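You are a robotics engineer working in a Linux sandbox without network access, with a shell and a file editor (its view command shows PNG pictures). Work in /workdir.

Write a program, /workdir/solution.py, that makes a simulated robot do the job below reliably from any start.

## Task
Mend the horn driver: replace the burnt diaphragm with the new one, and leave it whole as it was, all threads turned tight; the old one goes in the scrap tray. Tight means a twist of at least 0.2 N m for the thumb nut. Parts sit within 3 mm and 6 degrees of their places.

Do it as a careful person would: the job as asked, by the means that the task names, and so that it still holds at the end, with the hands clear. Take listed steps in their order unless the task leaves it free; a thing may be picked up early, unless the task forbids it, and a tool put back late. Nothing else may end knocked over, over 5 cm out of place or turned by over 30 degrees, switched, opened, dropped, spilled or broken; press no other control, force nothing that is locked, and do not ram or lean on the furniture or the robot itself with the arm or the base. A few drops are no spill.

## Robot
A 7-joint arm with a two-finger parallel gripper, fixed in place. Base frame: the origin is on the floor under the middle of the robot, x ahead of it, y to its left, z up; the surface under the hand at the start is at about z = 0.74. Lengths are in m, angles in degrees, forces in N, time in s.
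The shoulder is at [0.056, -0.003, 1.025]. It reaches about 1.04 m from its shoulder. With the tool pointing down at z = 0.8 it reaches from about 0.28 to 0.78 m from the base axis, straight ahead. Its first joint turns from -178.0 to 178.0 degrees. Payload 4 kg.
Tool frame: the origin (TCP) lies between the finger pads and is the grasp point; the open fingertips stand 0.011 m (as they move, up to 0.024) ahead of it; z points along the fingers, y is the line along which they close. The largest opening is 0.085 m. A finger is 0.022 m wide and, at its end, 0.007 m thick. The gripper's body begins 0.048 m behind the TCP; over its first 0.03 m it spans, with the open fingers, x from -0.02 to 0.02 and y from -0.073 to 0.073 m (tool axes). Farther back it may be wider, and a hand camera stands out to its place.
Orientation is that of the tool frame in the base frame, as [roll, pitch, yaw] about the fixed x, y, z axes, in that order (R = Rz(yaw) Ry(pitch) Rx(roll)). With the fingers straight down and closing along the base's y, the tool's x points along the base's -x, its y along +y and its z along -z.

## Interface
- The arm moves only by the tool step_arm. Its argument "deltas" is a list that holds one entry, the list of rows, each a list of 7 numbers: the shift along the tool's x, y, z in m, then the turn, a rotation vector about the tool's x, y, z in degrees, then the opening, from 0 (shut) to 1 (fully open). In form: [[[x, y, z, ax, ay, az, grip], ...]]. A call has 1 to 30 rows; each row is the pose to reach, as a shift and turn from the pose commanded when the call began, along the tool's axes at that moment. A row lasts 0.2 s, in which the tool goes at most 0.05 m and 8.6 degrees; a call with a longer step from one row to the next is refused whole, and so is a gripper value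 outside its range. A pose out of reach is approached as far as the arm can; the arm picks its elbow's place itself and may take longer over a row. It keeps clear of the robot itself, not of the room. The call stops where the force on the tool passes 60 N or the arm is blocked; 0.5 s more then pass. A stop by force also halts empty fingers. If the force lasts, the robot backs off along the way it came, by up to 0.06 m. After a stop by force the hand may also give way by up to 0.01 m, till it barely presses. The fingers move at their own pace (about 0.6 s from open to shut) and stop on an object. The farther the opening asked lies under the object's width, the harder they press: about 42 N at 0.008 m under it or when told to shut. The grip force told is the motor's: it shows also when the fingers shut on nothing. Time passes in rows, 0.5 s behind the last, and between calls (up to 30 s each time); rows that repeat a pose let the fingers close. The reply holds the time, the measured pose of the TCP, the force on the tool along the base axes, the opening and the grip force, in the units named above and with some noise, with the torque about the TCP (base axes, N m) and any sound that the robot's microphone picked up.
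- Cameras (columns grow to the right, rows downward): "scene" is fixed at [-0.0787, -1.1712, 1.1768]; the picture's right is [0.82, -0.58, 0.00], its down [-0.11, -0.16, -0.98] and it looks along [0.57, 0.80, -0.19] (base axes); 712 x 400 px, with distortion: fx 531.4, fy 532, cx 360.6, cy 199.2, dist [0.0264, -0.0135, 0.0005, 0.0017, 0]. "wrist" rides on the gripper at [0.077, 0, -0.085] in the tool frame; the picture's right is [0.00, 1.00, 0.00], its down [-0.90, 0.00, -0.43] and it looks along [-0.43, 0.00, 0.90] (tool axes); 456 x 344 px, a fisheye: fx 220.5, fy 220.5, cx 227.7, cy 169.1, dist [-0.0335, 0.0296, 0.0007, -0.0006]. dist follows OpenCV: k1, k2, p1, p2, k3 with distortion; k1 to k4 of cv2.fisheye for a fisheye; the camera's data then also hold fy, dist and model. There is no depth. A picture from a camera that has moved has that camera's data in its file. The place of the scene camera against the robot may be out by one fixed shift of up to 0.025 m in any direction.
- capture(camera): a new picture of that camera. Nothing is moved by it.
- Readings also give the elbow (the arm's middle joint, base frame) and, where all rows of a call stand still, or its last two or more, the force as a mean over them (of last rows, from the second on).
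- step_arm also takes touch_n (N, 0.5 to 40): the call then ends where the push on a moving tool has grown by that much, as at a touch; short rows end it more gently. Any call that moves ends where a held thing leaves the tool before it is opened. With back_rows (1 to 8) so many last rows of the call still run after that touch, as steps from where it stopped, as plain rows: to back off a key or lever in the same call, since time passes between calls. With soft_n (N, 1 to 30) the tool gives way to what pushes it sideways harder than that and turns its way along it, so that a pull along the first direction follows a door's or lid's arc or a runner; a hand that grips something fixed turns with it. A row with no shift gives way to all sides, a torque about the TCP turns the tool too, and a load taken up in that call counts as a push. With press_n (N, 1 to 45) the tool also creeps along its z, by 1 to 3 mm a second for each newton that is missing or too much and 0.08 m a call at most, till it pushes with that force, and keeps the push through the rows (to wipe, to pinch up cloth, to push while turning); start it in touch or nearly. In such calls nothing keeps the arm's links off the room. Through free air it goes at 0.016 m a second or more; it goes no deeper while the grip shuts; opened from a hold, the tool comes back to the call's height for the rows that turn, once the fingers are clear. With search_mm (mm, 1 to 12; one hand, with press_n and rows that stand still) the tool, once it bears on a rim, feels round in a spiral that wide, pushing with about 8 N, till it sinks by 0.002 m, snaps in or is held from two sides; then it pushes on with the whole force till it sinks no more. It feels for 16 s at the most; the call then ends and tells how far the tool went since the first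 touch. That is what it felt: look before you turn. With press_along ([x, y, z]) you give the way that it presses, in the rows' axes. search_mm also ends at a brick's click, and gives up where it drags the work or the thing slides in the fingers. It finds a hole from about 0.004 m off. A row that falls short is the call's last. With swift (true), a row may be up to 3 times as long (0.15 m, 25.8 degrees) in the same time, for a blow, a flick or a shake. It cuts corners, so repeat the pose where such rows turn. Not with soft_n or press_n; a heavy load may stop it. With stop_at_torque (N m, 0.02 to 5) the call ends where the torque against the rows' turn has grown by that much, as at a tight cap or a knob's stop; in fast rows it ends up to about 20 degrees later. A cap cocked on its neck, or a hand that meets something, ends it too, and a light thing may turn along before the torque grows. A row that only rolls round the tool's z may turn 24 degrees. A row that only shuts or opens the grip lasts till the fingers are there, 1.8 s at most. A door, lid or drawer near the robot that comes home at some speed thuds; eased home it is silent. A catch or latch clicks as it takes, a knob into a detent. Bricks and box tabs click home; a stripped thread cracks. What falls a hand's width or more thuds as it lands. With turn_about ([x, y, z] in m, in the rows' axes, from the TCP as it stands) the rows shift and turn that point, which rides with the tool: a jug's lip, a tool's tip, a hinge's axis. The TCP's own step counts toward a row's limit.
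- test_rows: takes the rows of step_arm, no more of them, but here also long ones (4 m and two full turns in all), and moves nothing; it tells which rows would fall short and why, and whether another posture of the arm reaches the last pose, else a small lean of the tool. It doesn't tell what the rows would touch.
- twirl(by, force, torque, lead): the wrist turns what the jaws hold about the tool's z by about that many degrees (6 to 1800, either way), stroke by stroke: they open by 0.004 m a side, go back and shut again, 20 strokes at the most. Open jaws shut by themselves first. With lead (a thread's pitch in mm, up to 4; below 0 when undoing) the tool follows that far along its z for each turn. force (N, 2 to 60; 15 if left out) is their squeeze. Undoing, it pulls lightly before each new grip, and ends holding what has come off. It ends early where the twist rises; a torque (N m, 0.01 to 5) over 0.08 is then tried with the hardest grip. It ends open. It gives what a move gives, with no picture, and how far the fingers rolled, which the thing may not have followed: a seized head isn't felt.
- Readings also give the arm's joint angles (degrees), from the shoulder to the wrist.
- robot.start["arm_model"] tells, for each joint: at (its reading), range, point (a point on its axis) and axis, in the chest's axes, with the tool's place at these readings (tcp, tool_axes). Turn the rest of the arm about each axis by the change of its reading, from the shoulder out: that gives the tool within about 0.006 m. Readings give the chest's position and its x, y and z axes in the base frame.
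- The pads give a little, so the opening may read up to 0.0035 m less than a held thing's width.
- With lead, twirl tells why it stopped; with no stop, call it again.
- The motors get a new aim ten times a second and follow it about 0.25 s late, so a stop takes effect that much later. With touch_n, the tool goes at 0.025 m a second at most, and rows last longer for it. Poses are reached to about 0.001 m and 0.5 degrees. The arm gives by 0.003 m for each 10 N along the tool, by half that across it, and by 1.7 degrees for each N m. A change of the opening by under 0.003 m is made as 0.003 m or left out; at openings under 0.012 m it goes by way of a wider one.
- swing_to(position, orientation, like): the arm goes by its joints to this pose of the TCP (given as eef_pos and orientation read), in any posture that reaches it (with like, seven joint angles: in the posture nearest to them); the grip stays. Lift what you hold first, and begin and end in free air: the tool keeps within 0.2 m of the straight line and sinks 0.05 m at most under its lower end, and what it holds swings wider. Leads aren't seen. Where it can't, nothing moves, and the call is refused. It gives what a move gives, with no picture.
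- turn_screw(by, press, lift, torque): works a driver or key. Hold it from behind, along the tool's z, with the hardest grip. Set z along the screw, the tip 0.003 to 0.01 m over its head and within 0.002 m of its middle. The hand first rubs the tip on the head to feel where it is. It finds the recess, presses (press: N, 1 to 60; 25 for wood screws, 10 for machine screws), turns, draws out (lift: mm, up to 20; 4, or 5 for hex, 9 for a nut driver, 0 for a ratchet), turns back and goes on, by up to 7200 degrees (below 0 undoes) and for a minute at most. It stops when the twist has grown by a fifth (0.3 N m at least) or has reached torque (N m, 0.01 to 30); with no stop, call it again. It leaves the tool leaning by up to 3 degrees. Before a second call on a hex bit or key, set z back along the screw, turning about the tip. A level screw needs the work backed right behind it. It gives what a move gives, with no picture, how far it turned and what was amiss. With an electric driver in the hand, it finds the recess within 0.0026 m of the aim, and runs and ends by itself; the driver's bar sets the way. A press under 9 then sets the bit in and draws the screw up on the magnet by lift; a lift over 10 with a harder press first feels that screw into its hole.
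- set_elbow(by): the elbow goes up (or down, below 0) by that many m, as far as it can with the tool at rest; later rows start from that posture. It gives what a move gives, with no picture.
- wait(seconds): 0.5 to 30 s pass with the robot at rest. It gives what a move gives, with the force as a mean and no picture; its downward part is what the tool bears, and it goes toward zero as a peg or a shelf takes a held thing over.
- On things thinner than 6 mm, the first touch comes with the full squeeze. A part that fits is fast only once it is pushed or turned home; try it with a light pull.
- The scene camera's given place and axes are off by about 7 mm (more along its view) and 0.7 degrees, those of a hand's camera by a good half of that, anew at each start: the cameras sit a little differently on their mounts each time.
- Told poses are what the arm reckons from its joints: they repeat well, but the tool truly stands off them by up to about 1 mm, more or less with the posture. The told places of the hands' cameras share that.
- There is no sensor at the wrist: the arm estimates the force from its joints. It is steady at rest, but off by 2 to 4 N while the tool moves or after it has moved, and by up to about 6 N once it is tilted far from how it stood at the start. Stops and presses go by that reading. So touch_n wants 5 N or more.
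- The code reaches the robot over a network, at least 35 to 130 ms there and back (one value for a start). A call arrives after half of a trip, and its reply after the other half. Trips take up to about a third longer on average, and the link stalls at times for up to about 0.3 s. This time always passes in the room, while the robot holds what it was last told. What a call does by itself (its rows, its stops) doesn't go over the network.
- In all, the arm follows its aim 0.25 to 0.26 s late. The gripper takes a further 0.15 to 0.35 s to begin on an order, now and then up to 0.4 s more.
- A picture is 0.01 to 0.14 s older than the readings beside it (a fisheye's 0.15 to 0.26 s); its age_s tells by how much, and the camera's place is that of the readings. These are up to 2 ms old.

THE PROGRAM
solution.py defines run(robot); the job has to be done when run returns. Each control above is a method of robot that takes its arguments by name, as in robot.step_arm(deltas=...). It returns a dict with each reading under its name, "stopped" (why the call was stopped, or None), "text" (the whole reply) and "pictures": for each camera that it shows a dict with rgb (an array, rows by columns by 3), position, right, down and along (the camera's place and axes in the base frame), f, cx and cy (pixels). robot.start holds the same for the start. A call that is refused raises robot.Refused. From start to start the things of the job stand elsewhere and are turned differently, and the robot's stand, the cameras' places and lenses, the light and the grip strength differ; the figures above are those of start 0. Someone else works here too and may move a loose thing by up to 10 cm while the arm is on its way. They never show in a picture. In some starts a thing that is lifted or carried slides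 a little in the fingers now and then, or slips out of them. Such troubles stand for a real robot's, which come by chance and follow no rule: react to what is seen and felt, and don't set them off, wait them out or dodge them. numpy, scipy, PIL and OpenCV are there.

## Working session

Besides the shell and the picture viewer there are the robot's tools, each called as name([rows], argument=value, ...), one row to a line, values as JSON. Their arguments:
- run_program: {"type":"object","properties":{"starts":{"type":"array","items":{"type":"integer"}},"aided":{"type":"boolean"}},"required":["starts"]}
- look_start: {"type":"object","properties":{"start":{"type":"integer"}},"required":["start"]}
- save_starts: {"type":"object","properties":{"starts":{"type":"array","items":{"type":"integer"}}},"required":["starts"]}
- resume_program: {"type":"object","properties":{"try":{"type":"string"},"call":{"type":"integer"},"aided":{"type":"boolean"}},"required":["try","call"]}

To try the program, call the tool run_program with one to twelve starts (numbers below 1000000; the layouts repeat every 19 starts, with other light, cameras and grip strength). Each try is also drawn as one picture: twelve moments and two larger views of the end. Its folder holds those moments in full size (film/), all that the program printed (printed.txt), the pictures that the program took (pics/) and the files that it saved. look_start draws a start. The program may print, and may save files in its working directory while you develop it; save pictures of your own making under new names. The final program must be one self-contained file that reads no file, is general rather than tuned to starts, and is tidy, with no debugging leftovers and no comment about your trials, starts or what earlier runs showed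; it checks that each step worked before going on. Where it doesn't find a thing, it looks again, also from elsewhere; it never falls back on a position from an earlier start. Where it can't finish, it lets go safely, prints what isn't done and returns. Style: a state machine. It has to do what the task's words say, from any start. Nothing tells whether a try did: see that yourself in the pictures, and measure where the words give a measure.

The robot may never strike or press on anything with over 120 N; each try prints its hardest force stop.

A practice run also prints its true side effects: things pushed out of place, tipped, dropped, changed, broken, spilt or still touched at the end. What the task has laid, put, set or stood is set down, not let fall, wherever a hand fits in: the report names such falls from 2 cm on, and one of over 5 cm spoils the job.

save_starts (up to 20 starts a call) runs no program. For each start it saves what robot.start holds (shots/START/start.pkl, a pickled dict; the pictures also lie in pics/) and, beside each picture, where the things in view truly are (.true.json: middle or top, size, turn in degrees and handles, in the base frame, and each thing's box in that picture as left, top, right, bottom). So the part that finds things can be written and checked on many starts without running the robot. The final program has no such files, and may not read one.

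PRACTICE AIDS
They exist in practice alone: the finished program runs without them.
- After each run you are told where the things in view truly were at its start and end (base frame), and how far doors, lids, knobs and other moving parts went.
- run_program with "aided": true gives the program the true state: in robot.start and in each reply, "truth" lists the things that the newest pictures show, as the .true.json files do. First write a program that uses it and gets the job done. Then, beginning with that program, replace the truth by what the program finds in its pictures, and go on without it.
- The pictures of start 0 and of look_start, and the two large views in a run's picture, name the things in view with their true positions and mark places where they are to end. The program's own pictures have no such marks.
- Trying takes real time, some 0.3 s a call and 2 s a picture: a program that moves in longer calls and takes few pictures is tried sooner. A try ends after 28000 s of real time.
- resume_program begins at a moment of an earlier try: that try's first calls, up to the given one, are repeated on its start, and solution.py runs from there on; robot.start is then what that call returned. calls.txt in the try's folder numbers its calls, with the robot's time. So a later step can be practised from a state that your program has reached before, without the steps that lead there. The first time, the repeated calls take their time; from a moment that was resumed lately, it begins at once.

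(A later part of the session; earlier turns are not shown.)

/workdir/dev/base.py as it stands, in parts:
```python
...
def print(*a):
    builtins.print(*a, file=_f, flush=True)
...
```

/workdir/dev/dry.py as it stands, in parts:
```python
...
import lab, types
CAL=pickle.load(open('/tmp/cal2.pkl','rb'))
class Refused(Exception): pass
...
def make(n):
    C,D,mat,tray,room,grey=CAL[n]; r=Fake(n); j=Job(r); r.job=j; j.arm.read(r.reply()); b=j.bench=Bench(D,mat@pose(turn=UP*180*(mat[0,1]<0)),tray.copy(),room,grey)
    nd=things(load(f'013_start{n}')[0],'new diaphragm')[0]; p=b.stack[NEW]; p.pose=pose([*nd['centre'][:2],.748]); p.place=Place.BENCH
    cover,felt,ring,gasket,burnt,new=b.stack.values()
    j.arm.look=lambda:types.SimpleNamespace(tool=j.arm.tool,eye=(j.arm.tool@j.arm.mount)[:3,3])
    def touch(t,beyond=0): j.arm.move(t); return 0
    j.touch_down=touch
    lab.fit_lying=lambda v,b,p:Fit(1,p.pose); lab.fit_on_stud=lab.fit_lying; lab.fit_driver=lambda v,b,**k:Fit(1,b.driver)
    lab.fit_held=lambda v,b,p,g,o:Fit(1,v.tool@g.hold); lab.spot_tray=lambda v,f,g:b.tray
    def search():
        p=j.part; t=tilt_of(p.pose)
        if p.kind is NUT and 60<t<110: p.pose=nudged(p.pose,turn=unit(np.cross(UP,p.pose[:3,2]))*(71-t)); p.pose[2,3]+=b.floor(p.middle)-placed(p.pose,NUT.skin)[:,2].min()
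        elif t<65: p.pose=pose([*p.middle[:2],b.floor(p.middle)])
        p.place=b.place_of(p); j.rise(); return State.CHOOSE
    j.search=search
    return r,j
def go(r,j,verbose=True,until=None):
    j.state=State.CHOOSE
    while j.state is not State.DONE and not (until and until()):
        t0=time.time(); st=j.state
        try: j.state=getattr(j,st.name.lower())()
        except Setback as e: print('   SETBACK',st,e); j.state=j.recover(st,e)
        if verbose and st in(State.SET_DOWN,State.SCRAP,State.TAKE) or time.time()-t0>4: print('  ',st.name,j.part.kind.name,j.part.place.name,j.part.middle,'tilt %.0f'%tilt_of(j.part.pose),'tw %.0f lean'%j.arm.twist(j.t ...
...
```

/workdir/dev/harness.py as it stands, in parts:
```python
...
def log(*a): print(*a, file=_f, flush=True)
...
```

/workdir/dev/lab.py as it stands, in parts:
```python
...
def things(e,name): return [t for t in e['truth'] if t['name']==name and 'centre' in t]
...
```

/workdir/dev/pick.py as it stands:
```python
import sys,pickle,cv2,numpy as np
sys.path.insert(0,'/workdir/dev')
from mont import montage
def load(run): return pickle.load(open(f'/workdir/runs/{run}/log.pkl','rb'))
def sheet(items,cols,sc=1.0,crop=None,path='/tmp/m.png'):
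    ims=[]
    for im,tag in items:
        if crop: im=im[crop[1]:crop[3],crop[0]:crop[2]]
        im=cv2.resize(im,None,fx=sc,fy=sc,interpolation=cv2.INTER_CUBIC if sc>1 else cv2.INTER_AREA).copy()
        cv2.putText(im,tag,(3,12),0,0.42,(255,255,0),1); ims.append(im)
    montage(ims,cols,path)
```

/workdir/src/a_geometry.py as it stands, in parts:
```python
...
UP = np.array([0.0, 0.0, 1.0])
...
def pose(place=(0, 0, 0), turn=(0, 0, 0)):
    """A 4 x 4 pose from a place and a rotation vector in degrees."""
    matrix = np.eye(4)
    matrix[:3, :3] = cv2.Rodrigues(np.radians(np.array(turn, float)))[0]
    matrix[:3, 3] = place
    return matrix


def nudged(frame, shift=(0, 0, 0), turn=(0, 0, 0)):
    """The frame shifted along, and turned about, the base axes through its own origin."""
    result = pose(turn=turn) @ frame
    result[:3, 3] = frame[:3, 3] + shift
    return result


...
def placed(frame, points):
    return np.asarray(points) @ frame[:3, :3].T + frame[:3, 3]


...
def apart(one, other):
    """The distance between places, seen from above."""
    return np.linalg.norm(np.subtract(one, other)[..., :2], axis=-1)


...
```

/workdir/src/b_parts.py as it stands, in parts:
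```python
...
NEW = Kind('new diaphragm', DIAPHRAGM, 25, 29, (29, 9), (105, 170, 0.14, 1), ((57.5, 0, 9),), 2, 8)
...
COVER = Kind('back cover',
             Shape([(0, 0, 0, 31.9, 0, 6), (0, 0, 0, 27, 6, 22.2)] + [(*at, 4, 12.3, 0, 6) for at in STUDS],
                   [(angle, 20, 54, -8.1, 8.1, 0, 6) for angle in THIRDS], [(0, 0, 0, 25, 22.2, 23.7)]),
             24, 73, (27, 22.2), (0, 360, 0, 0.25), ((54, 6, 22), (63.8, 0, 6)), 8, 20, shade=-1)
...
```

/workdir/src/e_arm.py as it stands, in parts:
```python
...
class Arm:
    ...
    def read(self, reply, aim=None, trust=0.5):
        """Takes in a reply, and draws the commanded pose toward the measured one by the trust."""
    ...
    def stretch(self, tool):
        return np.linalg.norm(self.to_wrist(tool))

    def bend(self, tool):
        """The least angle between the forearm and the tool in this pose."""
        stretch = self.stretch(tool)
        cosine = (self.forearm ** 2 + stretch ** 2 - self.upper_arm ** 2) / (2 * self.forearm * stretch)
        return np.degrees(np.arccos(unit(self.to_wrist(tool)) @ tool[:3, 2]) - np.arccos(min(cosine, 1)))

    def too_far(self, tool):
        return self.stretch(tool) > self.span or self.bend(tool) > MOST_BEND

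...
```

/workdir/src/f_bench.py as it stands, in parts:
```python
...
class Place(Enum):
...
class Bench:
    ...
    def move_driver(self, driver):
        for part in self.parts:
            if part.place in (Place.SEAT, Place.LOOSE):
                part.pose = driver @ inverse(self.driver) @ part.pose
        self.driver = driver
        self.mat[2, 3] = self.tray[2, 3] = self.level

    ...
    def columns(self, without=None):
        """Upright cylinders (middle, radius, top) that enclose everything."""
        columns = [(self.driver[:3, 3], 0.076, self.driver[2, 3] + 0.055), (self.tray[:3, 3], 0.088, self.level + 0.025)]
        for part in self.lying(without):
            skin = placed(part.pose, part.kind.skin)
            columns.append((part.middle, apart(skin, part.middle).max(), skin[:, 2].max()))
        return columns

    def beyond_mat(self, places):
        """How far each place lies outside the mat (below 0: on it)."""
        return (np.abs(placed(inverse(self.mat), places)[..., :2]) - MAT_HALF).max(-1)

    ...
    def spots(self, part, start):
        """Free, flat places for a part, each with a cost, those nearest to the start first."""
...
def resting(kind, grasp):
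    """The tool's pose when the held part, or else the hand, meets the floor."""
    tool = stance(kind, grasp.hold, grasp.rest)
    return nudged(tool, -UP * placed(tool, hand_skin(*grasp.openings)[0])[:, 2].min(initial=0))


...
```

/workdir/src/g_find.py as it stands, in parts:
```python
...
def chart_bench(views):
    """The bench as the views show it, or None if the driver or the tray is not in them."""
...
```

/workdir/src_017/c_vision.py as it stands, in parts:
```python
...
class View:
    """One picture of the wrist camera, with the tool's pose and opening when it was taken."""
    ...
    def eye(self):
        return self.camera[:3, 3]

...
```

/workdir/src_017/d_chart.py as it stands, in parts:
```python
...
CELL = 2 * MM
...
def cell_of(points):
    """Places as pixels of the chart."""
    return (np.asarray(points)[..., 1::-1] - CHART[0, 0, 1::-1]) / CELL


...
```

```bash
cd /workdir/dev; export OMP_NUM_THREADS=1; cat > r29.py <<'E'
from dry import *
r,j=make(29); b=j.bench
go(r,j,False,until=lambda:j.part is not None and j.part.kind is COVER and j.part.place is Place.HAND)
sp=b.spots(j.part,j.arm.aim[:3,3]); print(len(sp),[ (round(c,2),s[:2].round(3).tolist()) for c,s in sp[:40]])
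rest=resting(COVER,j.grasp); a=j.arm
for c,s in sp[:10]:
    t=pose(s,UP*30)@rest; print(s,a.stretch(t),a.bend(t),a.stretch(nudged(t,UP*.07)),a.bend(nudged(t,UP*.07)),a.span)
print(b.mat,b.tray[:3,3],b.stack[NEW].middle)
im=np.dstack([np.clip(b.room*2500,0,255)]*3).astype(np.uint8)
for c,s in sp: cv2.circle(im,tuple(cell_of(s).round().astype(int)),1,(0,255,0),-1)
for m,s,t in b.columns(j.part): cv2.circle(im,tuple(cell_of(m).round().astype(int)),int(s/CELL),(0,0,255),1)
cv2.polylines(im,[cell_of(placed(b.mat,[(x*.44,y*.16,0) for x,y in((1,1),(1,-1),(-1,-1),(-1,1))])).round().astype(np.int32)],True,(255,128,0))
cv2.imwrite('/tmp/m.png',im[::-1,::-1])
E
python r29.py; grep -h -A3 "SET_DOWN BACK COVER" ../runs/0{18,19,20,21}_start{105,124,143}/out.txt 2>/dev/null | grep touch | cut -c1-120
```

```text
18 [(np.float64(0.48), [0.512, 0.692]), (np.float64(0.48), [0.5, 0.692]), (np.float64(0.49), [0.488, 0.692]), (np.float64(0.49), [0.572, 0.704]), (np.float64(0.49), [0.476, 0.692]), (np.float64(0.49), [0.56, 0.704]), (np.float64(0.49), [0.548, 0.704]), (np.float64(0.49), [0.536, 0.704]), (np.float64(0.49), [0.464, 0.692]), (np.float64(0.49), [0.524, 0.704]), (np.float64(0.49), [0.512, 0.704]), (np.float64(0.49), [0.452, 0.692]), (np.float64(0.5), [0.5, 0.704]), (np.float64(0.5), [0.488, 0.704]), (np.float64(0.5), [0.476, 0.704]), (np.float64(0.5), [0.464, 0.704]), (np.float64(0.51), [0.452, 0.704]), (np.float64(0.58), [0.44, 0.692])]
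[0.51 0.69 0.74] 0.8282804876544813 93.65640489338425 0.8356695736652866 98.451621824963 0.7312407403508558
[0.5  0.69 0.74] 0.821792045610777 93.6853136835276 0.8292389500921443 98.51764808981913 0.7312407403508558
[0.49 0.69 0.74] 0.815428578251428 93.71411344540688 0.8229330691799436 98.58340695085474 0.7312407403508558
[0.57 0.7  0.74] 0.8721539808022122 93.47223883482184 0.8791744061049105 98.03057016802575 0.7312407403508558
[0.48 0.69 0.74] 0.809193033972207 93.74277457996023 0.8167548202183578 98.64883092954615 0.7312407403508558
[0.56 0.7  0.74] 0.8651625085665383 93.50033319422593 0.8722392082163712 98.0948479792009 0.7312407403508558
[0.55 0.7  0.74] 0.8582818687524195 93.52842991118243 0.8654148348335162 98.15911453030193 0.7312407403508558
[0.54 0.7  0.74] 0.8515147480984375 93.55650682159477 0.8587039282255101 98.22331901605178 0.7312407403508558
[0.46 0.69 0.74] 0.8030883925379231 93.77126611963921 0.8107071211910759 98.71384950343118 0.7312407403508558
[0.52 0.7  0.74] 0.8448638743780831 93.5845405275143 0.8521091692676015 98.28740786442384 0.7312407403508558
[[ 0.01  1.    0.    0.59]
 [-1.    0.01  0.    0.16]
 [ 0.    0.    1.    0.75]
 [ 0.    0.    0.    1.  ]] [ 0.64 -0.16  0.75] [ 0.45 -0.03  0.76]
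    touch -0.1 lateral [0.2 0.5] at [320.1 380.1 768.8] tw 109 [-0.1  0.1] [25.2, 54.5, -50.1, 102.1, 53.7, 50.6, 63.8]
```

View /tmp/m.png

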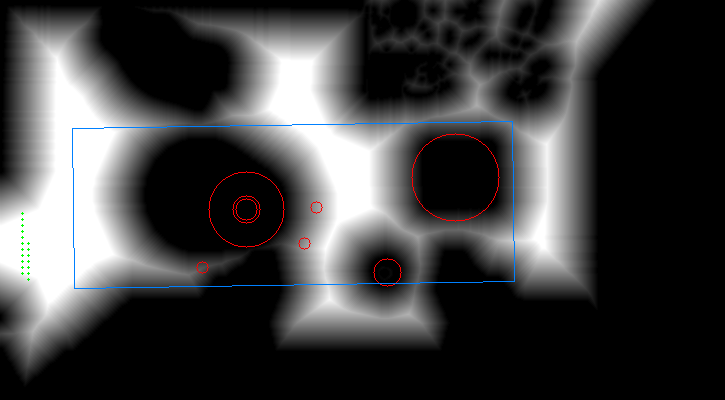

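```bash
cd /workdir/dev; export OMP_NUM_THREADS=1; cat > cal3.py <<'E'
from lab import *
import glob
out={}
for f in sorted(glob.glob(f'/workdir/runs/{sys.argv[1]}_*/log.pkl')):
    P=pickle.load(open(f,'rb')); n=int(f.split('start')[1].split('/')[0])
    V=[View(e['pic'],e['mount'],np.eye(4),e['opening']) for e in P if e['tag'].startswith('survey')]
    b=chart_bench(V); b.move_driver(P[8]['driver']); nd=[t for e in P[:11] for t in things(e,'new diaphragm')][0]['centre']
    out[n]=(b.driver,b.mat,b.tray,b.room,b.grey,nd)
pickle.dump(out,open(f'/tmp/cal3_{sys.argv[1]}.pkl','wb'))
E
python cal3.py 020 & python cal3.py 021; wait
python - <<'E'
import re
s=open('dry.py').read()
s=s.replace("CAL=pickle.load(open('/tmp/cal2.pkl','rb'))","CAL=pickle.load(open('/tmp/cal2.pkl','rb')); CAL3={k:v for f in ('020','021') for k,v in pickle.load(open(f'/tmp/cal3_{f}.pkl','rb')).items()}")
s=s.replace("C,D,mat,tray,room,grey=CAL[n];","C,D,mat,tray,room,grey=CAL[n] if n in CAL else (0,*CAL3[n][:5]); mat=mat.copy();")
s=s.replace("nd=things(load(f'013_start{n}')[0],'new diaphragm')[0];","nd=things(load(f'013_start{n}')[0],'new diaphragm')[0] if n in CAL else dict(centre=CAL3[n][5]);")
open('dry.py','w').write(s)
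E
cat > sp.py <<'E'
from dry import *
for n in eval(sys.argv[1]):
    r,j=make(n); b=j.bench; cnt=[]; osd=j.set_down
    def sd():
        rest=resting(j.part.kind,j.grasp); c=sum(not j.arm.too_far(nudged(pose(s)@rest,UP*.07)) for _,s in b.spots(j.part,j.arm.aim[:3,3])); st=osd()
        cnt.append(f'{j.part.kind.name[:2]} {c} {apart(j.part.middle,b.driver[:3,3])*100:.0f}'+'T'*int(b.beyond_mat(j.part.middle)>0)); return st
    j.set_down=sd
    go(r,j,False,until=lambda:len(cnt)>=7 or j.patience<20); print(n,n%19,b.driver[:2,3],' | '.join(cnt),flush=True)
E
python sp.py "range(124,136)" > /tmp/a.txt & python sp.py "range(136,148)" >/tmp/b.txt; wait; cat /tmp/a.txt /tmp/b.txt
```

```text
124 10 [0.58 0.26] th 1180 14 | th 1160 14 | th 1122 14 | ba 92 29T | fe 780 19 | cl 612 20 | co 572 16
125 11 [0.62 0.1 ] th 1285 15 | th 1247 14 | th 1228 14 | ba 107 26 | fe 774 15 | cl 658 15 | co 614 19
126 12 [0.63 0.03] th 1337 14 | th 1296 13 | th 1279 14 | ba 93 26 | fe 925 15 | cl 748 20 | co 720 17
127 13 [0.58 0.2 ] th 1137 16 | th 1127 14 | th 1105 13 | ba 157 27 | fe 756 15 | cl 657 20T | co 575 17T
128 14 [0.71 0.  ] th 1437 14 | th 1396 14 | th 1361 14 | ba 237 25 | fe 854 14 | cl 646 19 | co 635 20
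129 15 [0.61 0.12] th 1391 14 | th 1362 13 | th 1325 14 | ba 137 23 | fe 901 15 | cl 731 16 | co 710 20
130 16 [0.64 0.09] th 1411 15 | th 1367 13 | th 1340 13 | ba 166 26 | fe 859 14 | cl 705 19 | co 705 16
131 17 [0.59 0.05] th 1265 14 | th 1246 14 | th 1233 14 | ba 182 22 | fe 827 18 | cl 629 17 | co 580 15T
132 18 [0.62 0.15] th 1385 14 | th 1351 13 | th 1333 14 | ba 125 23 | fe 912 14 | cl 740 15 | co 703 16
133 0 [0.61 0.  ] th 1314 13 | th 1285 13 | th 1282 16 | ba 287 20 | fe 823 21 | cl 730 18 | co 708 16T
134 1 [ 0.57 -0.02] th 1349 14 | th 1319 17 | th 1309 14 | ba 189 26 | fe 887 16 | cl 698 19 | co 686 21
135 2 [0.62 0.16] th 1086 14 | th 1056 13 | th 1040 14 | ba 160 23 | fe 720 15 | cl 559 22T | co 488 19T
136 3 [0.67 0.12] th 1375 14 | th 1334 13 | th 1295 14 | ba 200 24 | fe 858 15 | cl 677 18 | co 664 15
137 4 [0.66 0.19] th 1063 14 | th 1039 14 | th 1023 14 | ba 146 22T | fe 705 16 | cl 573 20 | co 550 16
138 5 [0.65 0.04] th 1400 14 | th 1357 13 | th 1330 14 | ba 234 26 | fe 837 14 | cl 643 17 | co 636 19
139 6 [0.64 0.07] th 1392 13 | th 1355 14 | th 1326 14 | ba 160 25 | fe 804 14 | cl 650 16 | co 624 16
140 7 [0.57 0.15] th 1302 17 | th 1281 14 | th 1263 13 | ba 127 24 | fe 900 15 | cl 720 19T | co 650 16
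141 8 [0.5  0.24] th 1289 14 | th 1252 16T | th 1213 14 | ba 82 23 | fe 772 15 | cl 622 22 | co 564 24
142 9 [0.62 0.12] th 1290 13 | th 1258 14 | th 1225 14 | ba 185 25 | fe 730 14 | cl 572 15 | co 552 22
143 10 [0.58 0.26] th 1172 14 | th 1154 14 | th 1116 14 | ba 88 29T | fe 789 19 | cl 610 20 | co 570 16
144 11 [0.62 0.1 ] th 1336 15 | th 1296 13 | th 1270 14 | ba 124 26 | fe 805 15 | cl 641 15 | co 601 19
145 12 [0.63 0.03] th 1439 14 | th 1398 13 | th 1381 14 | ba 173 25 | fe 926 15 | cl 810 20 | co 782 17
146 13 [0.58 0.2 ] th 1128 16 | th 1118 14 | th 1095 14 | ba 157 27 | fe 753 15 | cl 663 20T | co 581 17T
147 14 [0.71 0.  ] th 1402 14 | th 1361 14 | th 1326 14 | ba 187 25 | fe 786 14 | cl 634 19 | co 629 15
```

```bash
cd /workdir && cat build.sh && ./build.sh final && python -m pyflakes solution.py 2>&1 | head; python -c "import ast;ast.parse(open('solution.py').read())"; wc solution.py; awk 'length>125' solution.py | wc -l; rm -rf src_022; cp -r src src_022; cp solution.py dev/final_022.py
```

```text
#!/bin/bash
# usage: build.sh final | build.sh [extra]
cd /workdir
if [ "$1" = final ]; then cat src/[a-h]_*.py > solution.py
else cat src/[a-h]_*.py dev/harness.py $(for x in "$@"; do echo dev/x_$x.py; done) > solution.py; fi
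python -m py_compile solution.py && wc -l solution.py
1867 solution.py
python3.13: No module named pyflakes
 1867 11095 90808 solution.py
1
```

run_program(starts=[200,201,202,203,204,205,206,207,208,209,210,211], aided=false)

```text
start 200: the program ran to its end; ended at 1060 s after 410 calls; force stops 0; side effects: none; picture: runs/022_start200/film.png
truly, at the start (base frame, m): driver magnet middle [0.581, 0.256, 0.803], turned -135.0 degrees; new diaphragm middle [0.454, -0.025, 0.76], turned 42.0 degrees; cork gasket middle [0.581, 0.256, 0.817], turned -135.0 degrees; clamp ring middle [0.581, 0.256, 0.829], turned -135.0 degrees; back cover middle [0.591, 0.245, 0.851], turned -135.0 degrees; thumb nut middle [0.623, 0.213, 0.859], turned -135.0 degrees; thumb nut middle [0.596, 0.314, 0.859], turned -135.0 degrees; thumb nut middle [0.523, 0.24, 0.859], turned -135.0 degrees; burnt diaphragm middle [0.581, 0.256, 0.816], turned -135.0 degrees; scrap tray top [0.641, -0.165, 0.752], turned -89.0 degrees; scrap tray middle [0.641, -0.165, 0.76], turned -89.0 degrees
truly, at the end (base frame, m): driver magnet middle [0.582, 0.255, 0.803], turned -135.0 degrees; new diaphragm middle [0.582, 0.256, 0.816], turned 57.0 degrees; cork gasket middle [0.582, 0.256, 0.817], turned -138.0 degrees; clamp ring middle [0.583, 0.256, 0.829], turned -136.0 degrees; back cover middle [0.592, 0.244, 0.851], turned -135.0 degrees; thumb nut middle [0.624, 0.213, 0.859], turned -98.0 degrees; thumb nut middle [0.597, 0.313, 0.859], turned -60.0 degrees; thumb nut middle [0.524, 0.24, 0.859], turned -71.0 degrees; burnt diaphragm middle [0.646, -0.164, 0.764], turned 91.0 degrees; scrap tray top [0.642, -0.165, 0.752], turned -89.0 degrees; grey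 bench mat middle [0.585, 0.154, 0.744], turned -89.0 degrees; yellow duster middle [0.882, 0.419, 0.758], its own corners [[0.931, 0.53, 0.744], [0.894, 0.438, 0.741], [0.824, 0.302, 0.741], [0.779, 0.348, 0.742]], 20% lying open
The driver is mended.

start 201: the program ran to its end; ended at 1134 s after 449 calls; force stops 0; side effects: none; picture: runs/022_start201/film.png
truly, at the start (base frame, m): driver magnet middle [0.621, 0.098, 0.803], turned -52.0 degrees; new diaphragm middle [0.565, -0.138, 0.76], turned -153.0 degrees; cork gasket middle [0.621, 0.098, 0.817], turned -52.0 degrees; clamp ring middle [0.621, 0.098, 0.829], turned -52.0 degrees; back cover middle [0.633, 0.108, 0.851], turned -52.0 degrees; thumb nut middle [0.668, 0.135, 0.859], turned -52.0 degrees; thumb nut middle [0.565, 0.121, 0.859], turned -52.0 degrees; thumb nut middle [0.63, 0.039, 0.859], turned -52.0 degrees; burnt diaphragm middle [0.621, 0.098, 0.816], turned -52.0 degrees; scrap tray top [0.665, -0.28, 0.752], turned -90.0 degrees
truly, at the end (base frame, m): driver magnet middle [0.621, 0.098, 0.803], turned -52.0 degrees; new diaphragm middle [0.622, 0.097, 0.816], turned -138.0 degrees; cork gasket middle [0.621, 0.098, 0.817], turned -50.0 degrees; clamp ring middle [0.622, 0.097, 0.829], turned -51.0 degrees; back cover middle [0.633, 0.107, 0.851], turned -52.0 degrees; thumb nut middle [0.668, 0.135, 0.859], turned -8.0 degrees; thumb nut middle [0.565, 0.12, 0.859], turned -8.0 degrees; thumb nut middle [0.63, 0.038, 0.859], turned -11.0 degrees; burnt diaphragm middle [0.66, -0.28, 0.764], turned 179.0 degrees; scrap tray top [0.665, -0.28, 0.752], turned -90.0 degrees; grey bench mat middle [0.615, 0.04, 0.744], turned -90.0 degrees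; yellow duster middle [0.882, 0.319, 0.758], its own corners [[0.931, 0.43, 0.744], [0.894, 0.338, 0.741], [0.824, 0.202, 0.741], [0.779, 0.248, 0.742]], 20% lying open; scrap tray middle [0.665, -0.28, 0.76], turned -90.0 degrees
The driver is mended.

start 202: the program ran to its end; ended at 1045 s after 412 calls; force stops 0; side effects: none; picture: runs/022_start202/film.png
truly, at the start (base frame, m): driver magnet middle [0.63, 0.026, 0.803], turned -133.0 degrees; new diaphragm middle [0.496, -0.245, 0.76], turned 38.0 degrees; cork gasket middle [0.63, 0.026, 0.817], turned -133.0 degrees; clamp ring middle [0.63, 0.026, 0.829], turned -133.0 degrees; back cover middle [0.641, 0.016, 0.851], turned -133.0 degrees; thumb nut middle [0.673, -0.015, 0.859], turned -133.0 degrees; thumb nut middle [0.643, 0.085, 0.859], turned -133.0 degrees; thumb nut middle [0.572, 0.009, 0.859], turned -133.0 degrees; burnt diaphragm middle [0.63, 0.026, 0.816], turned -133.0 degrees; scrap tray top [0.665, -0.38, 0.752], turned -90.0 degrees; grey bench mat middle [0.615, -0.06, 0.744], turned -90.0 degrees
truly, at the end (base frame, m): driver magnet middle [0.63, 0.027, 0.803], turned -133.0 degrees; new diaphragm middle [0.63, 0.027, 0.816], turned 23.0 degrees; cork gasket middle [0.63, 0.028, 0.817], turned -108.0 degrees; clamp ring middle [0.631, 0.027, 0.829], turned -103.0 degrees; back cover middle [0.641, 0.017, 0.851], turned -133.0 degrees; thumb nut middle [0.674, -0.015, 0.859], turned -80.0 degrees; thumb nut middle [0.644, 0.085, 0.859], turned -87.0 degrees; thumb nut middle [0.573, 0.009, 0.859], turned -127.0 degrees; burnt diaphragm middle [0.655, -0.38, 0.764], turned 60.0 degrees; scrap tray top [0.665, -0.38, 0.752], turned -90.0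 degrees; grey bench mat middle [0.615, -0.06, 0.744], turned -90.0 degrees; yellow duster middle [0.882, 0.219, 0.758], its own corners [[0.931, 0.33, 0.744], [0.893, 0.238, 0.741], [0.824, 0.102, 0.741], [0.779, 0.148, 0.742]], 20% lying open
The driver is mended.

start 203: the program ran to its end; ended at 1018 s after 397 calls; force stops 0; side effects: none; picture: runs/022_start203/film.png
truly, at the start (base frame, m): driver magnet middle [0.576, 0.196, 0.803], turned -44.0 degrees; new diaphragm middle [0.557, -0.043, 0.76], turned -38.0 degrees; cork gasket middle [0.576, 0.196, 0.817], turned -44.0 degrees; clamp ring middle [0.576, 0.196, 0.829], turned -44.0 degrees; back cover middle [0.587, 0.207, 0.851], turned -44.0 degrees; thumb nut middle [0.618, 0.239, 0.859], turned -44.0 degrees; thumb nut middle [0.518, 0.211, 0.859], turned -44.0 degrees; thumb nut middle [0.593, 0.138, 0.859], turned -44.0 degrees; burnt diaphragm middle [0.576, 0.196, 0.816], turned -44.0 degrees; scrap tray top [0.665, -0.18, 0.752], turned -90.0 degrees
truly, at the end (base frame, m): driver magnet middle [0.577, 0.196, 0.803], turned -44.0 degrees; new diaphragm middle [0.578, 0.196, 0.816], turned -53.0 degrees; cork gasket middle [0.578, 0.197, 0.817], turned -41.0 degrees; clamp ring middle [0.577, 0.196, 0.829], turned -44.0 degrees; back cover middle [0.588, 0.207, 0.851], turned -44.0 degrees; thumb nut middle [0.619, 0.239, 0.859], turned -5.0 degrees; thumb nut middle [0.519, 0.211, 0.859], turned 30.0 degrees; thumb nut middle [0.594, 0.139, 0.859], turned 5.0 degrees; burnt diaphragm middle [0.671, -0.178, 0.764], turned -151.0 degrees; scrap tray top [0.665, -0.18, 0.752], turned -90.0 degrees; grey bench mat middle [0.615, 0.14, 0.744], turned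 -90.0 degrees; yellow duster middle [0.882, 0.419, 0.758], its own corners [[0.931, 0.53, 0.744], [0.893, 0.439, 0.741], [0.824, 0.302, 0.741], [0.779, 0.348, 0.742]], 20% lying open; scrap tray middle [0.665, -0.18, 0.76], turned -90.0 degrees
The driver is mended.

start 204: the program ran to its end; ended at 1079 s after 393 calls; force stops 0; side effects: none; picture: runs/022_start204/film.png
truly, at the start (base frame, m): driver magnet middle [0.713, 0.003, 0.803], turned -110.0 degrees; new diaphragm middle [0.573, -0.154, 0.76], turned 131.0 degrees; cork gasket middle [0.713, 0.003, 0.817], turned -110.0 degrees; clamp ring middle [0.713, 0.003, 0.829], turned -110.0 degrees; back cover middle [0.727, -0.002, 0.851], turned -110.0 degrees; thumb nut middle [0.769, -0.017, 0.859], turned -110.0 degrees; thumb nut middle [0.702, 0.062, 0.859], turned -110.0 degrees; thumb nut middle [0.667, -0.036, 0.859], turned -110.0 degrees; burnt diaphragm middle [0.713, 0.003, 0.816], turned -110.0 degrees; scrap tray top [0.687, -0.343, 0.752], turned -90.0 degrees; scrap tray middle [0.687, -0.343, 0.76], turned -90.0 degrees; grey bench mat middle [0.635, -0.024, 0.744], turned -90.0 degrees
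truly, at the end (base frame, m): driver magnet middle [0.715, 0.003, 0.803], turned -110.0 degrees; new diaphragm middle [0.716, 0.002, 0.816], turned 147.0 degrees; cork gasket middle [0.716, 0.002, 0.817], turned -109.0 degrees; clamp ring middle [0.717, 0.003, 0.829], turned -109.0 degrees; back cover middle [0.73, -0.003, 0.851], turned -110.0 degrees; thumb nut middle [0.771, -0.018, 0.859], turned -114.0 degrees; thumb nut middle [0.704, 0.062, 0.859], turned -67.0 degrees; thumb nut middle [0.669, -0.036, 0.859], turned -60.0 degrees; burnt diaphragm middle [0.68, -0.344, 0.764], turned 120.0 degrees; scrap tray top [0.688, -0.344, 0.752], turned -90.0 degrees; grey bench mat middle [0.636, -0.024, 0.744], turned -90.0 degrees; yellow duster middle [0.932, 0.269, 0.758], its own corners [[0.981, 0.38, 0.744], [0.944, 0.288, 0.741], [0.874, 0.152, 0.741], [0.829, 0.198, 0.742]], 20% lying open; scrap tray middle [0.688, -0.344, 0.76], turned -90.0 degrees; driver leaflet middle [0.937, -0.326, 0.873], turned -91.0 degrees
The driver is mended.

start 205: the program ran to its end; ended at 1047 s after 407 calls; force stops 0; side effects: none; picture: runs/022_start205/film.png
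truly, at the start (base frame, m): driver magnet middle [0.61, 0.115, 0.803], turned -96.0 degrees; new diaphragm middle [0.466, -0.18, 0.76], turned 68.0 degrees; cork gasket middle [0.61, 0.115, 0.817], turned -96.0 degrees; clamp ring middle [0.61, 0.115, 0.829], turned -96.0 degrees; back cover middle [0.625, 0.114, 0.851], turned -96.0 degrees; thumb nut middle [0.67, 0.109, 0.859], turned -96.0 degrees; thumb nut middle [0.586, 0.17, 0.859], turned -96.0 degrees; thumb nut middle [0.575, 0.066, 0.859], turned -96.0 degrees; burnt diaphragm middle [0.61, 0.115, 0.816], turned -96.0 degrees; scrap tray top [0.661, -0.316, 0.752], turned -90.0 degrees
truly, at the end (base frame, m): driver magnet middle [0.611, 0.114, 0.803], turned -96.0 degrees; new diaphragm middle [0.611, 0.114, 0.816], turned 37.0 degrees; cork gasket middle [0.611, 0.115, 0.817], turned -95.0 degrees; clamp ring middle [0.611, 0.114, 0.829], turned -96.0 degrees; back cover middle [0.626, 0.112, 0.851], turned -96.0 degrees; thumb nut middle [0.671, 0.108, 0.859], turned -72.0 degrees; thumb nut middle [0.587, 0.169, 0.859], turned -29.0 degrees; thumb nut middle [0.576, 0.066, 0.859], turned -142.0 degrees; burnt diaphragm middle [0.65, -0.318, 0.764], turned 121.0 degrees; scrap tray top [0.661, -0.316, 0.752], turned -90.0 degrees; grey bench mat middle [0.611, 0.004, 0.744], turned -90.0 degrees; yellow duster middle [0.882, 0.269, 0.758], its own corners [[0.931, 0.38, 0.744], [0.894, 0.288, 0.741], [0.824, 0.152, 0.741], [0.779, 0.198, 0.742]], 20% lying open
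The driver is mended.

start 206: the program ran to its end; ended at 1036 s after 390 calls; force stops 0; side effects: none; picture: runs/022_start206/film.png
truly, at the start (base frame, m): driver magnet middle [0.643, 0.09, 0.803], turned -68.0 degrees; new diaphragm middle [0.448, -0.095, 0.759], turned -132.0 degrees; cork gasket middle [0.643, 0.09, 0.817], turned -68.0 degrees; clamp ring middle [0.643, 0.09, 0.829], turned -68.0 degrees; back cover middle [0.657, 0.096, 0.851], turned -68.0 degrees; thumb nut middle [0.699, 0.113, 0.859], turned -68.0 degrees; thumb nut middle [0.596, 0.127, 0.859], turned -68.0 degrees; thumb nut middle [0.635, 0.031, 0.859], turned -68.0 degrees; burnt diaphragm middle [0.643, 0.09, 0.816], turned -68.0 degrees; scrap tray top [0.665, -0.28, 0.752], turned -90.0 degrees
truly, at the end (base frame, m): driver magnet middle [0.644, 0.091, 0.803], turned -68.0 degrees; new diaphragm middle [0.645, 0.091, 0.816], turned -107.0 degrees; cork gasket middle [0.645, 0.091, 0.817], turned -69.0 degrees; clamp ring middle [0.645, 0.091, 0.829], turned -70.0 degrees; back cover middle [0.659, 0.097, 0.851], turned -67.0 degrees; thumb nut middle [0.7, 0.113, 0.859], turned -18.0 degrees; thumb nut middle [0.597, 0.128, 0.859], turned -13.0 degrees; thumb nut middle [0.636, 0.031, 0.859], turned -84.0 degrees; burnt diaphragm middle [0.657, -0.279, 0.764], turned 179.0 degrees; scrap tray top [0.665, -0.28, 0.752], turned -90.0 degrees; grey bench mat middle [0.615, 0.04, 0.744], turned -90.0 degrees; yellow duster middle [0.882, 0.319, 0.758], its own corners [[0.931, 0.43, 0.744], [0.893, 0.339, 0.741], [0.824, 0.202, 0.741], [0.779, 0.248, 0.742]], 20% lying open; scrap tray middle [0.665, -0.28, 0.76], turned -90.0 degrees
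The driver is mended.

start 207: the program ran to its end; ended at 1015 s after 393 calls; force stops 0; side effects: none; picture: runs/022_start207/film.png
truly, at the start (base frame, m): driver magnet middle [0.59, 0.052, 0.803], turned -92.0 degrees; new diaphragm middle [0.5, -0.143, 0.759], turned 80.0 degrees; back cover middle [0.606, 0.052, 0.851], turned -92.0 degrees; thumb nut middle [0.65, 0.05, 0.859], turned -92.0 degrees; thumb nut middle [0.562, 0.105, 0.859], turned -92.0 degrees; thumb nut middle [0.559, 0.001, 0.859], turned -92.0 degrees; scrap tray top [0.715, -0.33, 0.752], turned -90.0 degrees
truly, at the end (base frame, m): driver magnet middle [0.593, 0.052, 0.803], turned -92.0 degrees; back cover middle [0.609, 0.051, 0.851], turned -92.0 degrees; thumb nut middle [0.653, 0.05, 0.859], turned -70.0 degrees; thumb nut middle [0.564, 0.105, 0.859], turned -40.0 degrees; thumb nut middle [0.561, 0.001, 0.859], turned -36.0 degrees; burnt diaphragm middle [0.712, -0.331, 0.764], turned 121.0 degrees; scrap tray top [0.716, -0.33, 0.752], turned -90.0 degrees; grey bench mat middle [0.666, -0.01, 0.744], turned -90.0 degrees
The driver is mended.

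start 208: the program ran to its end; ended at 1042 s after 398 calls; force stops 0; side effects: none; picture: runs/022_start208/film.png
truly, at the start (base frame, m): driver magnet middle [0.622, 0.147, 0.803], turned -129.0 degrees; new diaphragm middle [0.474, -0.125, 0.76], turned 120.0 degrees; cork gasket middle [0.622, 0.147, 0.817], turned -129.0 degrees; clamp ring middle [0.622, 0.147, 0.829], turned -129.0 degrees; back cover middle [0.634, 0.138, 0.851], turned -129.0 degrees; thumb nut middle [0.669, 0.11, 0.859], turned -129.0 degrees; thumb nut middle [0.632, 0.207, 0.859], turned -129.0 degrees; thumb nut middle [0.566, 0.126, 0.859], turned -129.0 degrees; burnt diaphragm middle [0.622, 0.147, 0.816], turned -129.0 degrees; scrap tray top [0.653, -0.255, 0.752], turned -89.0 degrees
truly, at the end (base frame, m): driver magnet middle [0.622, 0.147, 0.803], turned -129.0 degrees; new diaphragm middle [0.623, 0.147, 0.816], turned 104.0 degrees; cork gasket middle [0.624, 0.147, 0.817], turned -129.0 degrees; clamp ring middle [0.623, 0.146, 0.829], turned -129.0 degrees; back cover middle [0.634, 0.137, 0.851], turned -129.0 degrees; thumb nut middle [0.669, 0.109, 0.859], turned -87.0 degrees; thumb nut middle [0.632, 0.206, 0.859], turned -110.0 degrees; thumb nut middle [0.566, 0.125, 0.859], turned -67.0 degrees; burnt diaphragm middle [0.636, -0.255, 0.764], turned 60.0 degrees; scrap tray top [0.653, -0.255, 0.752], turned -89.0 degrees; grey bench mat middle [0.598, 0.064, 0.744], turned -89.0 degrees; yellow duster middle [0.882, 0.319, 0.758], its own corners [[0.931, 0.43, 0.744], [0.894, 0.338, 0.741], [0.824, 0.202, 0.741], [0.779, 0.248, 0.742]], 20% lying open
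The driver is mended.

start 209: the program ran to its end; ended at 1033 s after 411 calls; force stops 0; side effects: none; picture: runs/022_start209/film.png
truly, at the start (base frame, m): driver magnet middle [0.607, 0.003, 0.803], turned -118.0 degrees; new diaphragm middle [0.53, -0.19, 0.76], turned -107.0 degrees; cork gasket middle [0.607, 0.003, 0.817], turned -118.0 degrees; clamp ring middle [0.607, 0.003, 0.829], turned -118.0 degrees; back cover middle [0.621, -0.004, 0.851], turned -118.0 degrees; thumb nut middle [0.66, -0.025, 0.859], turned -118.0 degrees; thumb nut middle [0.605, 0.063, 0.859], turned -118.0 degrees; thumb nut middle [0.556, -0.029, 0.859], turned -118.0 degrees; burnt diaphragm middle [0.607, 0.003, 0.816], turned -118.0 degrees; scrap tray top [0.715, -0.33, 0.752], turned -90.0 degrees
truly, at the end (base frame, m): driver magnet middle [0.608, 0.003, 0.803], turned -118.0 degrees; new diaphragm middle [0.608, 0.002, 0.816], turned -107.0 degrees; cork gasket middle [0.609, 0.002, 0.817], turned -103.0 degrees; clamp ring middle [0.608, 0.001, 0.829], turned -135.0 degrees; back cover middle [0.622, -0.005, 0.851], turned -118.0 degrees; thumb nut middle [0.661, -0.026, 0.859], turned -96.0 degrees; thumb nut middle [0.606, 0.063, 0.859], turned -63.0 degrees; thumb nut middle [0.557, -0.029, 0.859], turned -51.0 degrees; burnt diaphragm middle [0.701, -0.33, 0.764], turned 66.0 degrees; scrap tray top [0.715, -0.33, 0.752], turned -90.0 degrees; grey bench mat middle [0.665, -0.01, 0.744], turned -90.0 degrees; scrap tray middle [0.715, -0.33, 0.76], turned -90.0 degrees
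The driver is mended.

start 210: the program ran to its end; ended at 1097 s after 421 calls; force stops 0; side effects: none; picture: runs/022_start210/film.png
truly, at the start (base frame, m): driver magnet middle [0.575, -0.025, 0.803], turned -105.0 degrees; new diaphragm middle [0.54, -0.18, 0.76], turned -90.0 degrees; cork gasket middle [0.575, -0.025, 0.817], turned -105.0 degrees; clamp ring middle [0.575, -0.025, 0.829], turned -105.0 degrees; back cover middle [0.589, -0.029, 0.851], turned -105.0 degrees; thumb nut middle [0.633, -0.04, 0.859], turned -105.0 degrees; thumb nut middle [0.559, 0.033, 0.859], turned -105.0 degrees; thumb nut middle [0.532, -0.067, 0.859], turned -105.0 degrees; burnt diaphragm middle [0.575, -0.025, 0.816], turned -105.0 degrees; scrap tray top [0.665, -0.33, 0.752], turned -90.0 degrees
truly, at the end (base frame, m): driver magnet middle [0.576, -0.025, 0.803], turned -105.0 degrees; new diaphragm middle [0.577, -0.025, 0.816], turned -75.0 degrees; cork gasket middle [0.578, -0.025, 0.817], turned -104.0 degrees; clamp ring middle [0.577, -0.025, 0.829], turned -104.0 degrees; back cover middle [0.592, -0.029, 0.851], turned -105.0 degrees; thumb nut middle [0.634, -0.041, 0.859], turned -80.0 degrees; thumb nut middle [0.56, 0.033, 0.859], turned -52.0 degrees; thumb nut middle [0.534, -0.068, 0.859], turned -82.0 degrees; burnt diaphragm middle [0.656, -0.323, 0.764], turned 121.0 degrees; scrap tray top [0.665, -0.331, 0.752], turned -90.0 degrees; grey bench mat middle [0.616, -0.01, 0.744], turned -90.0 degrees; scrap tray middle [0.665, -0.331, 0.76], turned -90.0 degrees; driver leaflet middle [0.88, -0.33, 0.873], turned -90.0 degrees
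The driver is mended.

start 211: the program ran to its end; ended at 1100 s after 419 calls; force stops 0; side effects: none; picture: runs/022_start211/film.png
truly, at the start (base frame, m): driver magnet middle [0.621, 0.158, 0.803], turned -129.0 degrees; new diaphragm middle [0.559, -0.053, 0.76], turned 69.0 degrees; cork gasket middle [0.621, 0.158, 0.817], turned -129.0 degrees; clamp ring middle [0.621, 0.158, 0.829], turned -129.0 degrees; back cover middle [0.633, 0.149, 0.851], turned -129.0 degrees; thumb nut middle [0.668, 0.121, 0.859], turned -129.0 degrees; thumb nut middle [0.63, 0.218, 0.859], turned -129.0 degrees; thumb nut middle [0.565, 0.136, 0.859], turned -129.0 degrees; burnt diaphragm middle [0.621, 0.158, 0.816], turned -129.0 degrees; scrap tray top [0.697, -0.202, 0.752], turned -90.0 degrees; grey bench mat middle [0.645, 0.118, 0.744], turned -90.0 degrees
truly, at the end (base frame, m): driver magnet middle [0.622, 0.159, 0.803], turned -129.0 degrees; new diaphragm middle [0.621, 0.159, 0.816], turned 85.0 degrees; cork gasket middle [0.621, 0.159, 0.817], turned -129.0 degrees; clamp ring middle [0.621, 0.159, 0.829], turned -129.0 degrees; back cover middle [0.634, 0.15, 0.851], turned -129.0 degrees; thumb nut middle [0.668, 0.122, 0.859], turned -70.0 degrees; thumb nut middle [0.63, 0.219, 0.859], turned -111.0 degrees; thumb nut middle [0.566, 0.137, 0.859], turned -121.0 degrees; burnt diaphragm middle [0.7, -0.203, 0.764], turned 91.0 degrees; scrap tray top [0.697, -0.202, 0.752], turned -90.0 degrees; grey bench mat middle [0.646, 0.118, 0.744], turned -90.0 degrees; scrap tray middle [0.697, -0.202, 0.76], turned -90.0 degrees; yellow duster middle [0.932, 0.369, 0.758], its own corners [[0.981, 0.48, 0.744], [0.944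, 0.388, 0.741], [0.874, 0.252, 0.741], [0.829, 0.298, 0.742]], 20% lying open
The driver is mended.
```

```bash
cd /workdir; head -30 runs/022_start201/calls.txt | cut -c1-160; for d in runs/022_*; do echo $d twirls $(grep -c twirl $d/calls.txt) torque $(grep -c "torque asked" $d/calls.txt) left $(grep -c "left the tool" $d/calls.txt) caps $(grep -c capture $d/calls.txt); done
```

```text
1 6.9 s swing_to
2 7.0 s capture
3 9.1 s swing_to
4 9.1 s capture
5 19.5 s step_arm
6 19.6 s capture
7 23.7 s step_arm
8 23.7 s capture
9 26.8 s step_arm
10 26.9 s capture
11 30.0 s step_arm
12 30.0 s capture
13 33.1 s step_arm
14 33.2 s capture
15 37.7 s step_arm
16 38.9 s step_arm
17 42.9 s step_arm
18 43.7 s step_arm
19 46.6 s step_arm
20 48.1 s step_arm
21 51.5 s step_arm
22 51.6 s capture
23 55.3 s step_arm
24 55.4 s capture
25 59.0 s step_arm
26 59.1 s capture
27 62.8 s step_arm
28 62.9 s capture
29 77.9 s step_arm
30 78.0 s capture
runs/022_start200 twirls 3 torque 0 left 0 caps 104
runs/022_start201 twirls 3 torque 0 left 0 caps 119
runs/022_start202 twirls 3 torque 0 left 0 caps 106
runs/022_start203 twirls 3 torque 0 left 0 caps 99
runs/022_start204 twirls 3 torque 0 left 0 caps 97
runs/022_start205 twirls 3 torque 0 left 0 caps 103
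runs/022_start206 twirls 3 torque 0 left 0 caps 97
runs/022_start207 twirls 3 torque 0 left 0 caps 97
runs/022_start208 twirls 3 torque 0 left 0 caps 98
runs/022_start209 twirls 3 torque 0 left 0 caps 104
runs/022_start210 twirls 3 torque 0 left 0 caps 106
runs/022_start211 twirls 3 torque 0 left 0 caps 106
```

View /workdir/runs/022_start207/film.png

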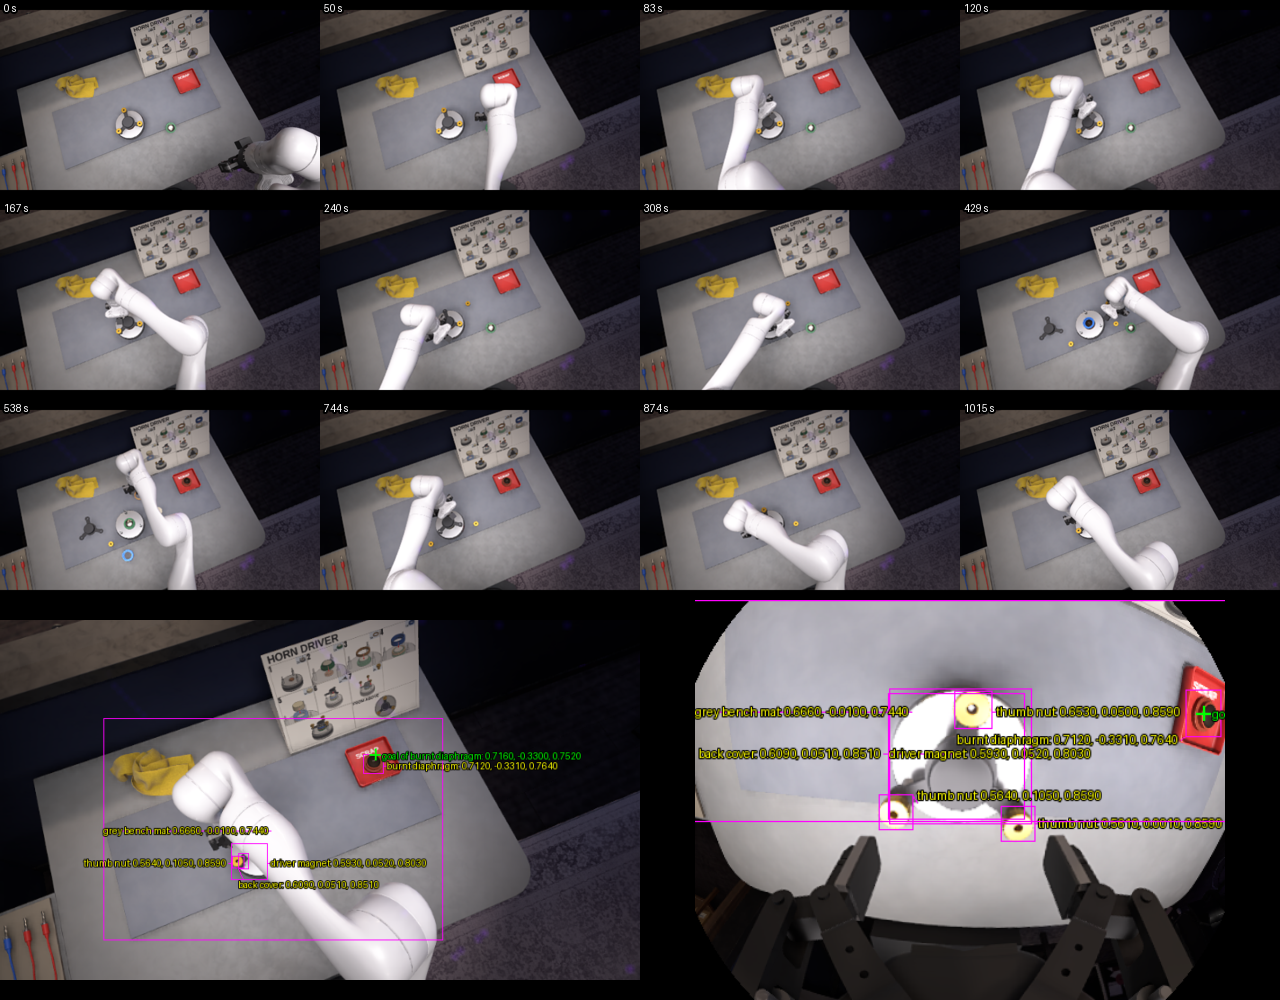

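```bash
cd /workdir && cmp solution.py dev/final_022.py && echo "solution.py is the file of run 022"; ls runs/022_start201 runs/022_start201/pics | head -24; for d in runs/022_*; do echo $d pics $(ls $d/pics/*wrist*.png 2>/dev/null | wc -l); done; cat runs/022_start201/printed.txt
```

```text
solution.py is the file of run 022
runs/022_start201:
calls.txt
film
film.png
pics
printed.txt
solution.py

runs/022_start201/pics:
000_scene.json
000_scene.png
000_wrist.json
000_wrist.png
003_wrist.json
003_wrist.png
005_wrist.json
005_wrist.png
008_wrist.json
008_wrist.png
010_wrist.json
010_wrist.png
013_wrist.json
013_wrist.png
015_wrist.json
runs/022_start200 pics 105
runs/022_start201 pics 120
runs/022_start202 pics 107
runs/022_start203 pics 100
runs/022_start204 pics 98
runs/022_start205 pics 104
runs/022_start206 pics 98
runs/022_start207 pics 98
runs/022_start208 pics 99
runs/022_start209 pics 105
runs/022_start210 pics 107
runs/022_start211 pics 107
The driver is mended.
```

```bash
cd /workdir && for d in runs/022_*; do echo -n "${d:14} "; awk '$4=="capture"{printf "%s",(n>9?"#":n); n=0; next} {n++} END{print ""}' $d/calls.txt; done
```

```text
200 111111171111#143#142#141221412214122141221412221141221412214122141221412216122142#122142#1223111122142#1
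201 111111171111#143#143#141221412215111122141221412211412214122141221412214122411112214122141221141#1224111122161#122141#1
202 111111171112#143#142#141221412214122141221412221412214122311112211412214122141221412211141#122152#122141#1
203 111111171111#143#143#1412214122141221412214122111412214122141221412214122141221162#1221161#122151#1
204 111111171112#143#142#14122141221412214122141221141221412214122141221412214122162#122152#1221142#1
205 111111171111#143#142#14122141221412214122141222141221412214122141221412211412214122142#122142#1221142#1
206 111111171112#143#143#14122141221412214122141221141221412214122141221412214122142#122142#1221141#1
207 111111171112#142#143#14122141221512214122141222141221412216122141221412214122141#1221142#122151#1
208 111111171111#143#143#141221412215122141221412221412214122141221141221412216122162#122142#1221142#1
209 111111171111#143#142#1412214122141221412214122214122141221412214122151221114122141221142#122161#122142#1
210 111111171112#143#142#141221412214122141221412211412214122141221412214122141221412214122162#122152#122142#1
211 111111171112#143#142#14122141221412214122141222111412214122114122141221151221412214122162#1221162#122142#1
```

```bash
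cd /workdir && cat > dev/t8.py <<'E'
import sys,glob,cv2,numpy as np,re
rows=[]
for spec in sys.argv[1:]:
    run,pat,k=spec.split(':'); d=f'runs/{run}'
    s='';n=0
    for l in open(d+'/calls.txt'):
        if l.split()[3]=='capture': s+='#' if n>9 else str(n); n=0
        else: n+=1
    i=[m.start() for m in re.finditer(pat,s)][int(k)]
    F=sorted(glob.glob(d+'/pics/*_wrist.png'))[1:]
    ims=[cv2.resize(cv2.imread(f),(250,189),interpolation=cv2.INTER_AREA) for f in F[i:i+7]]
    for q,im in enumerate(ims): cv2.putText(im,f'{run[-3:]} p{i+q} +{s[i+q]}',(3,14),0,.45,(0,255,255),1)
    rows.append(np.hstack(ims))
cv2.imwrite('/tmp/m.png',np.vstack(rows))
E
python dev/t8.py 022_start200:2231111:0 022_start201:2215111:0 022_start201:2241111:0 022_start201:2241111:1 022_start202:2231111:0 022_start209:1221114:0 022_start211:2221114:0
```

```text
(no output)
```

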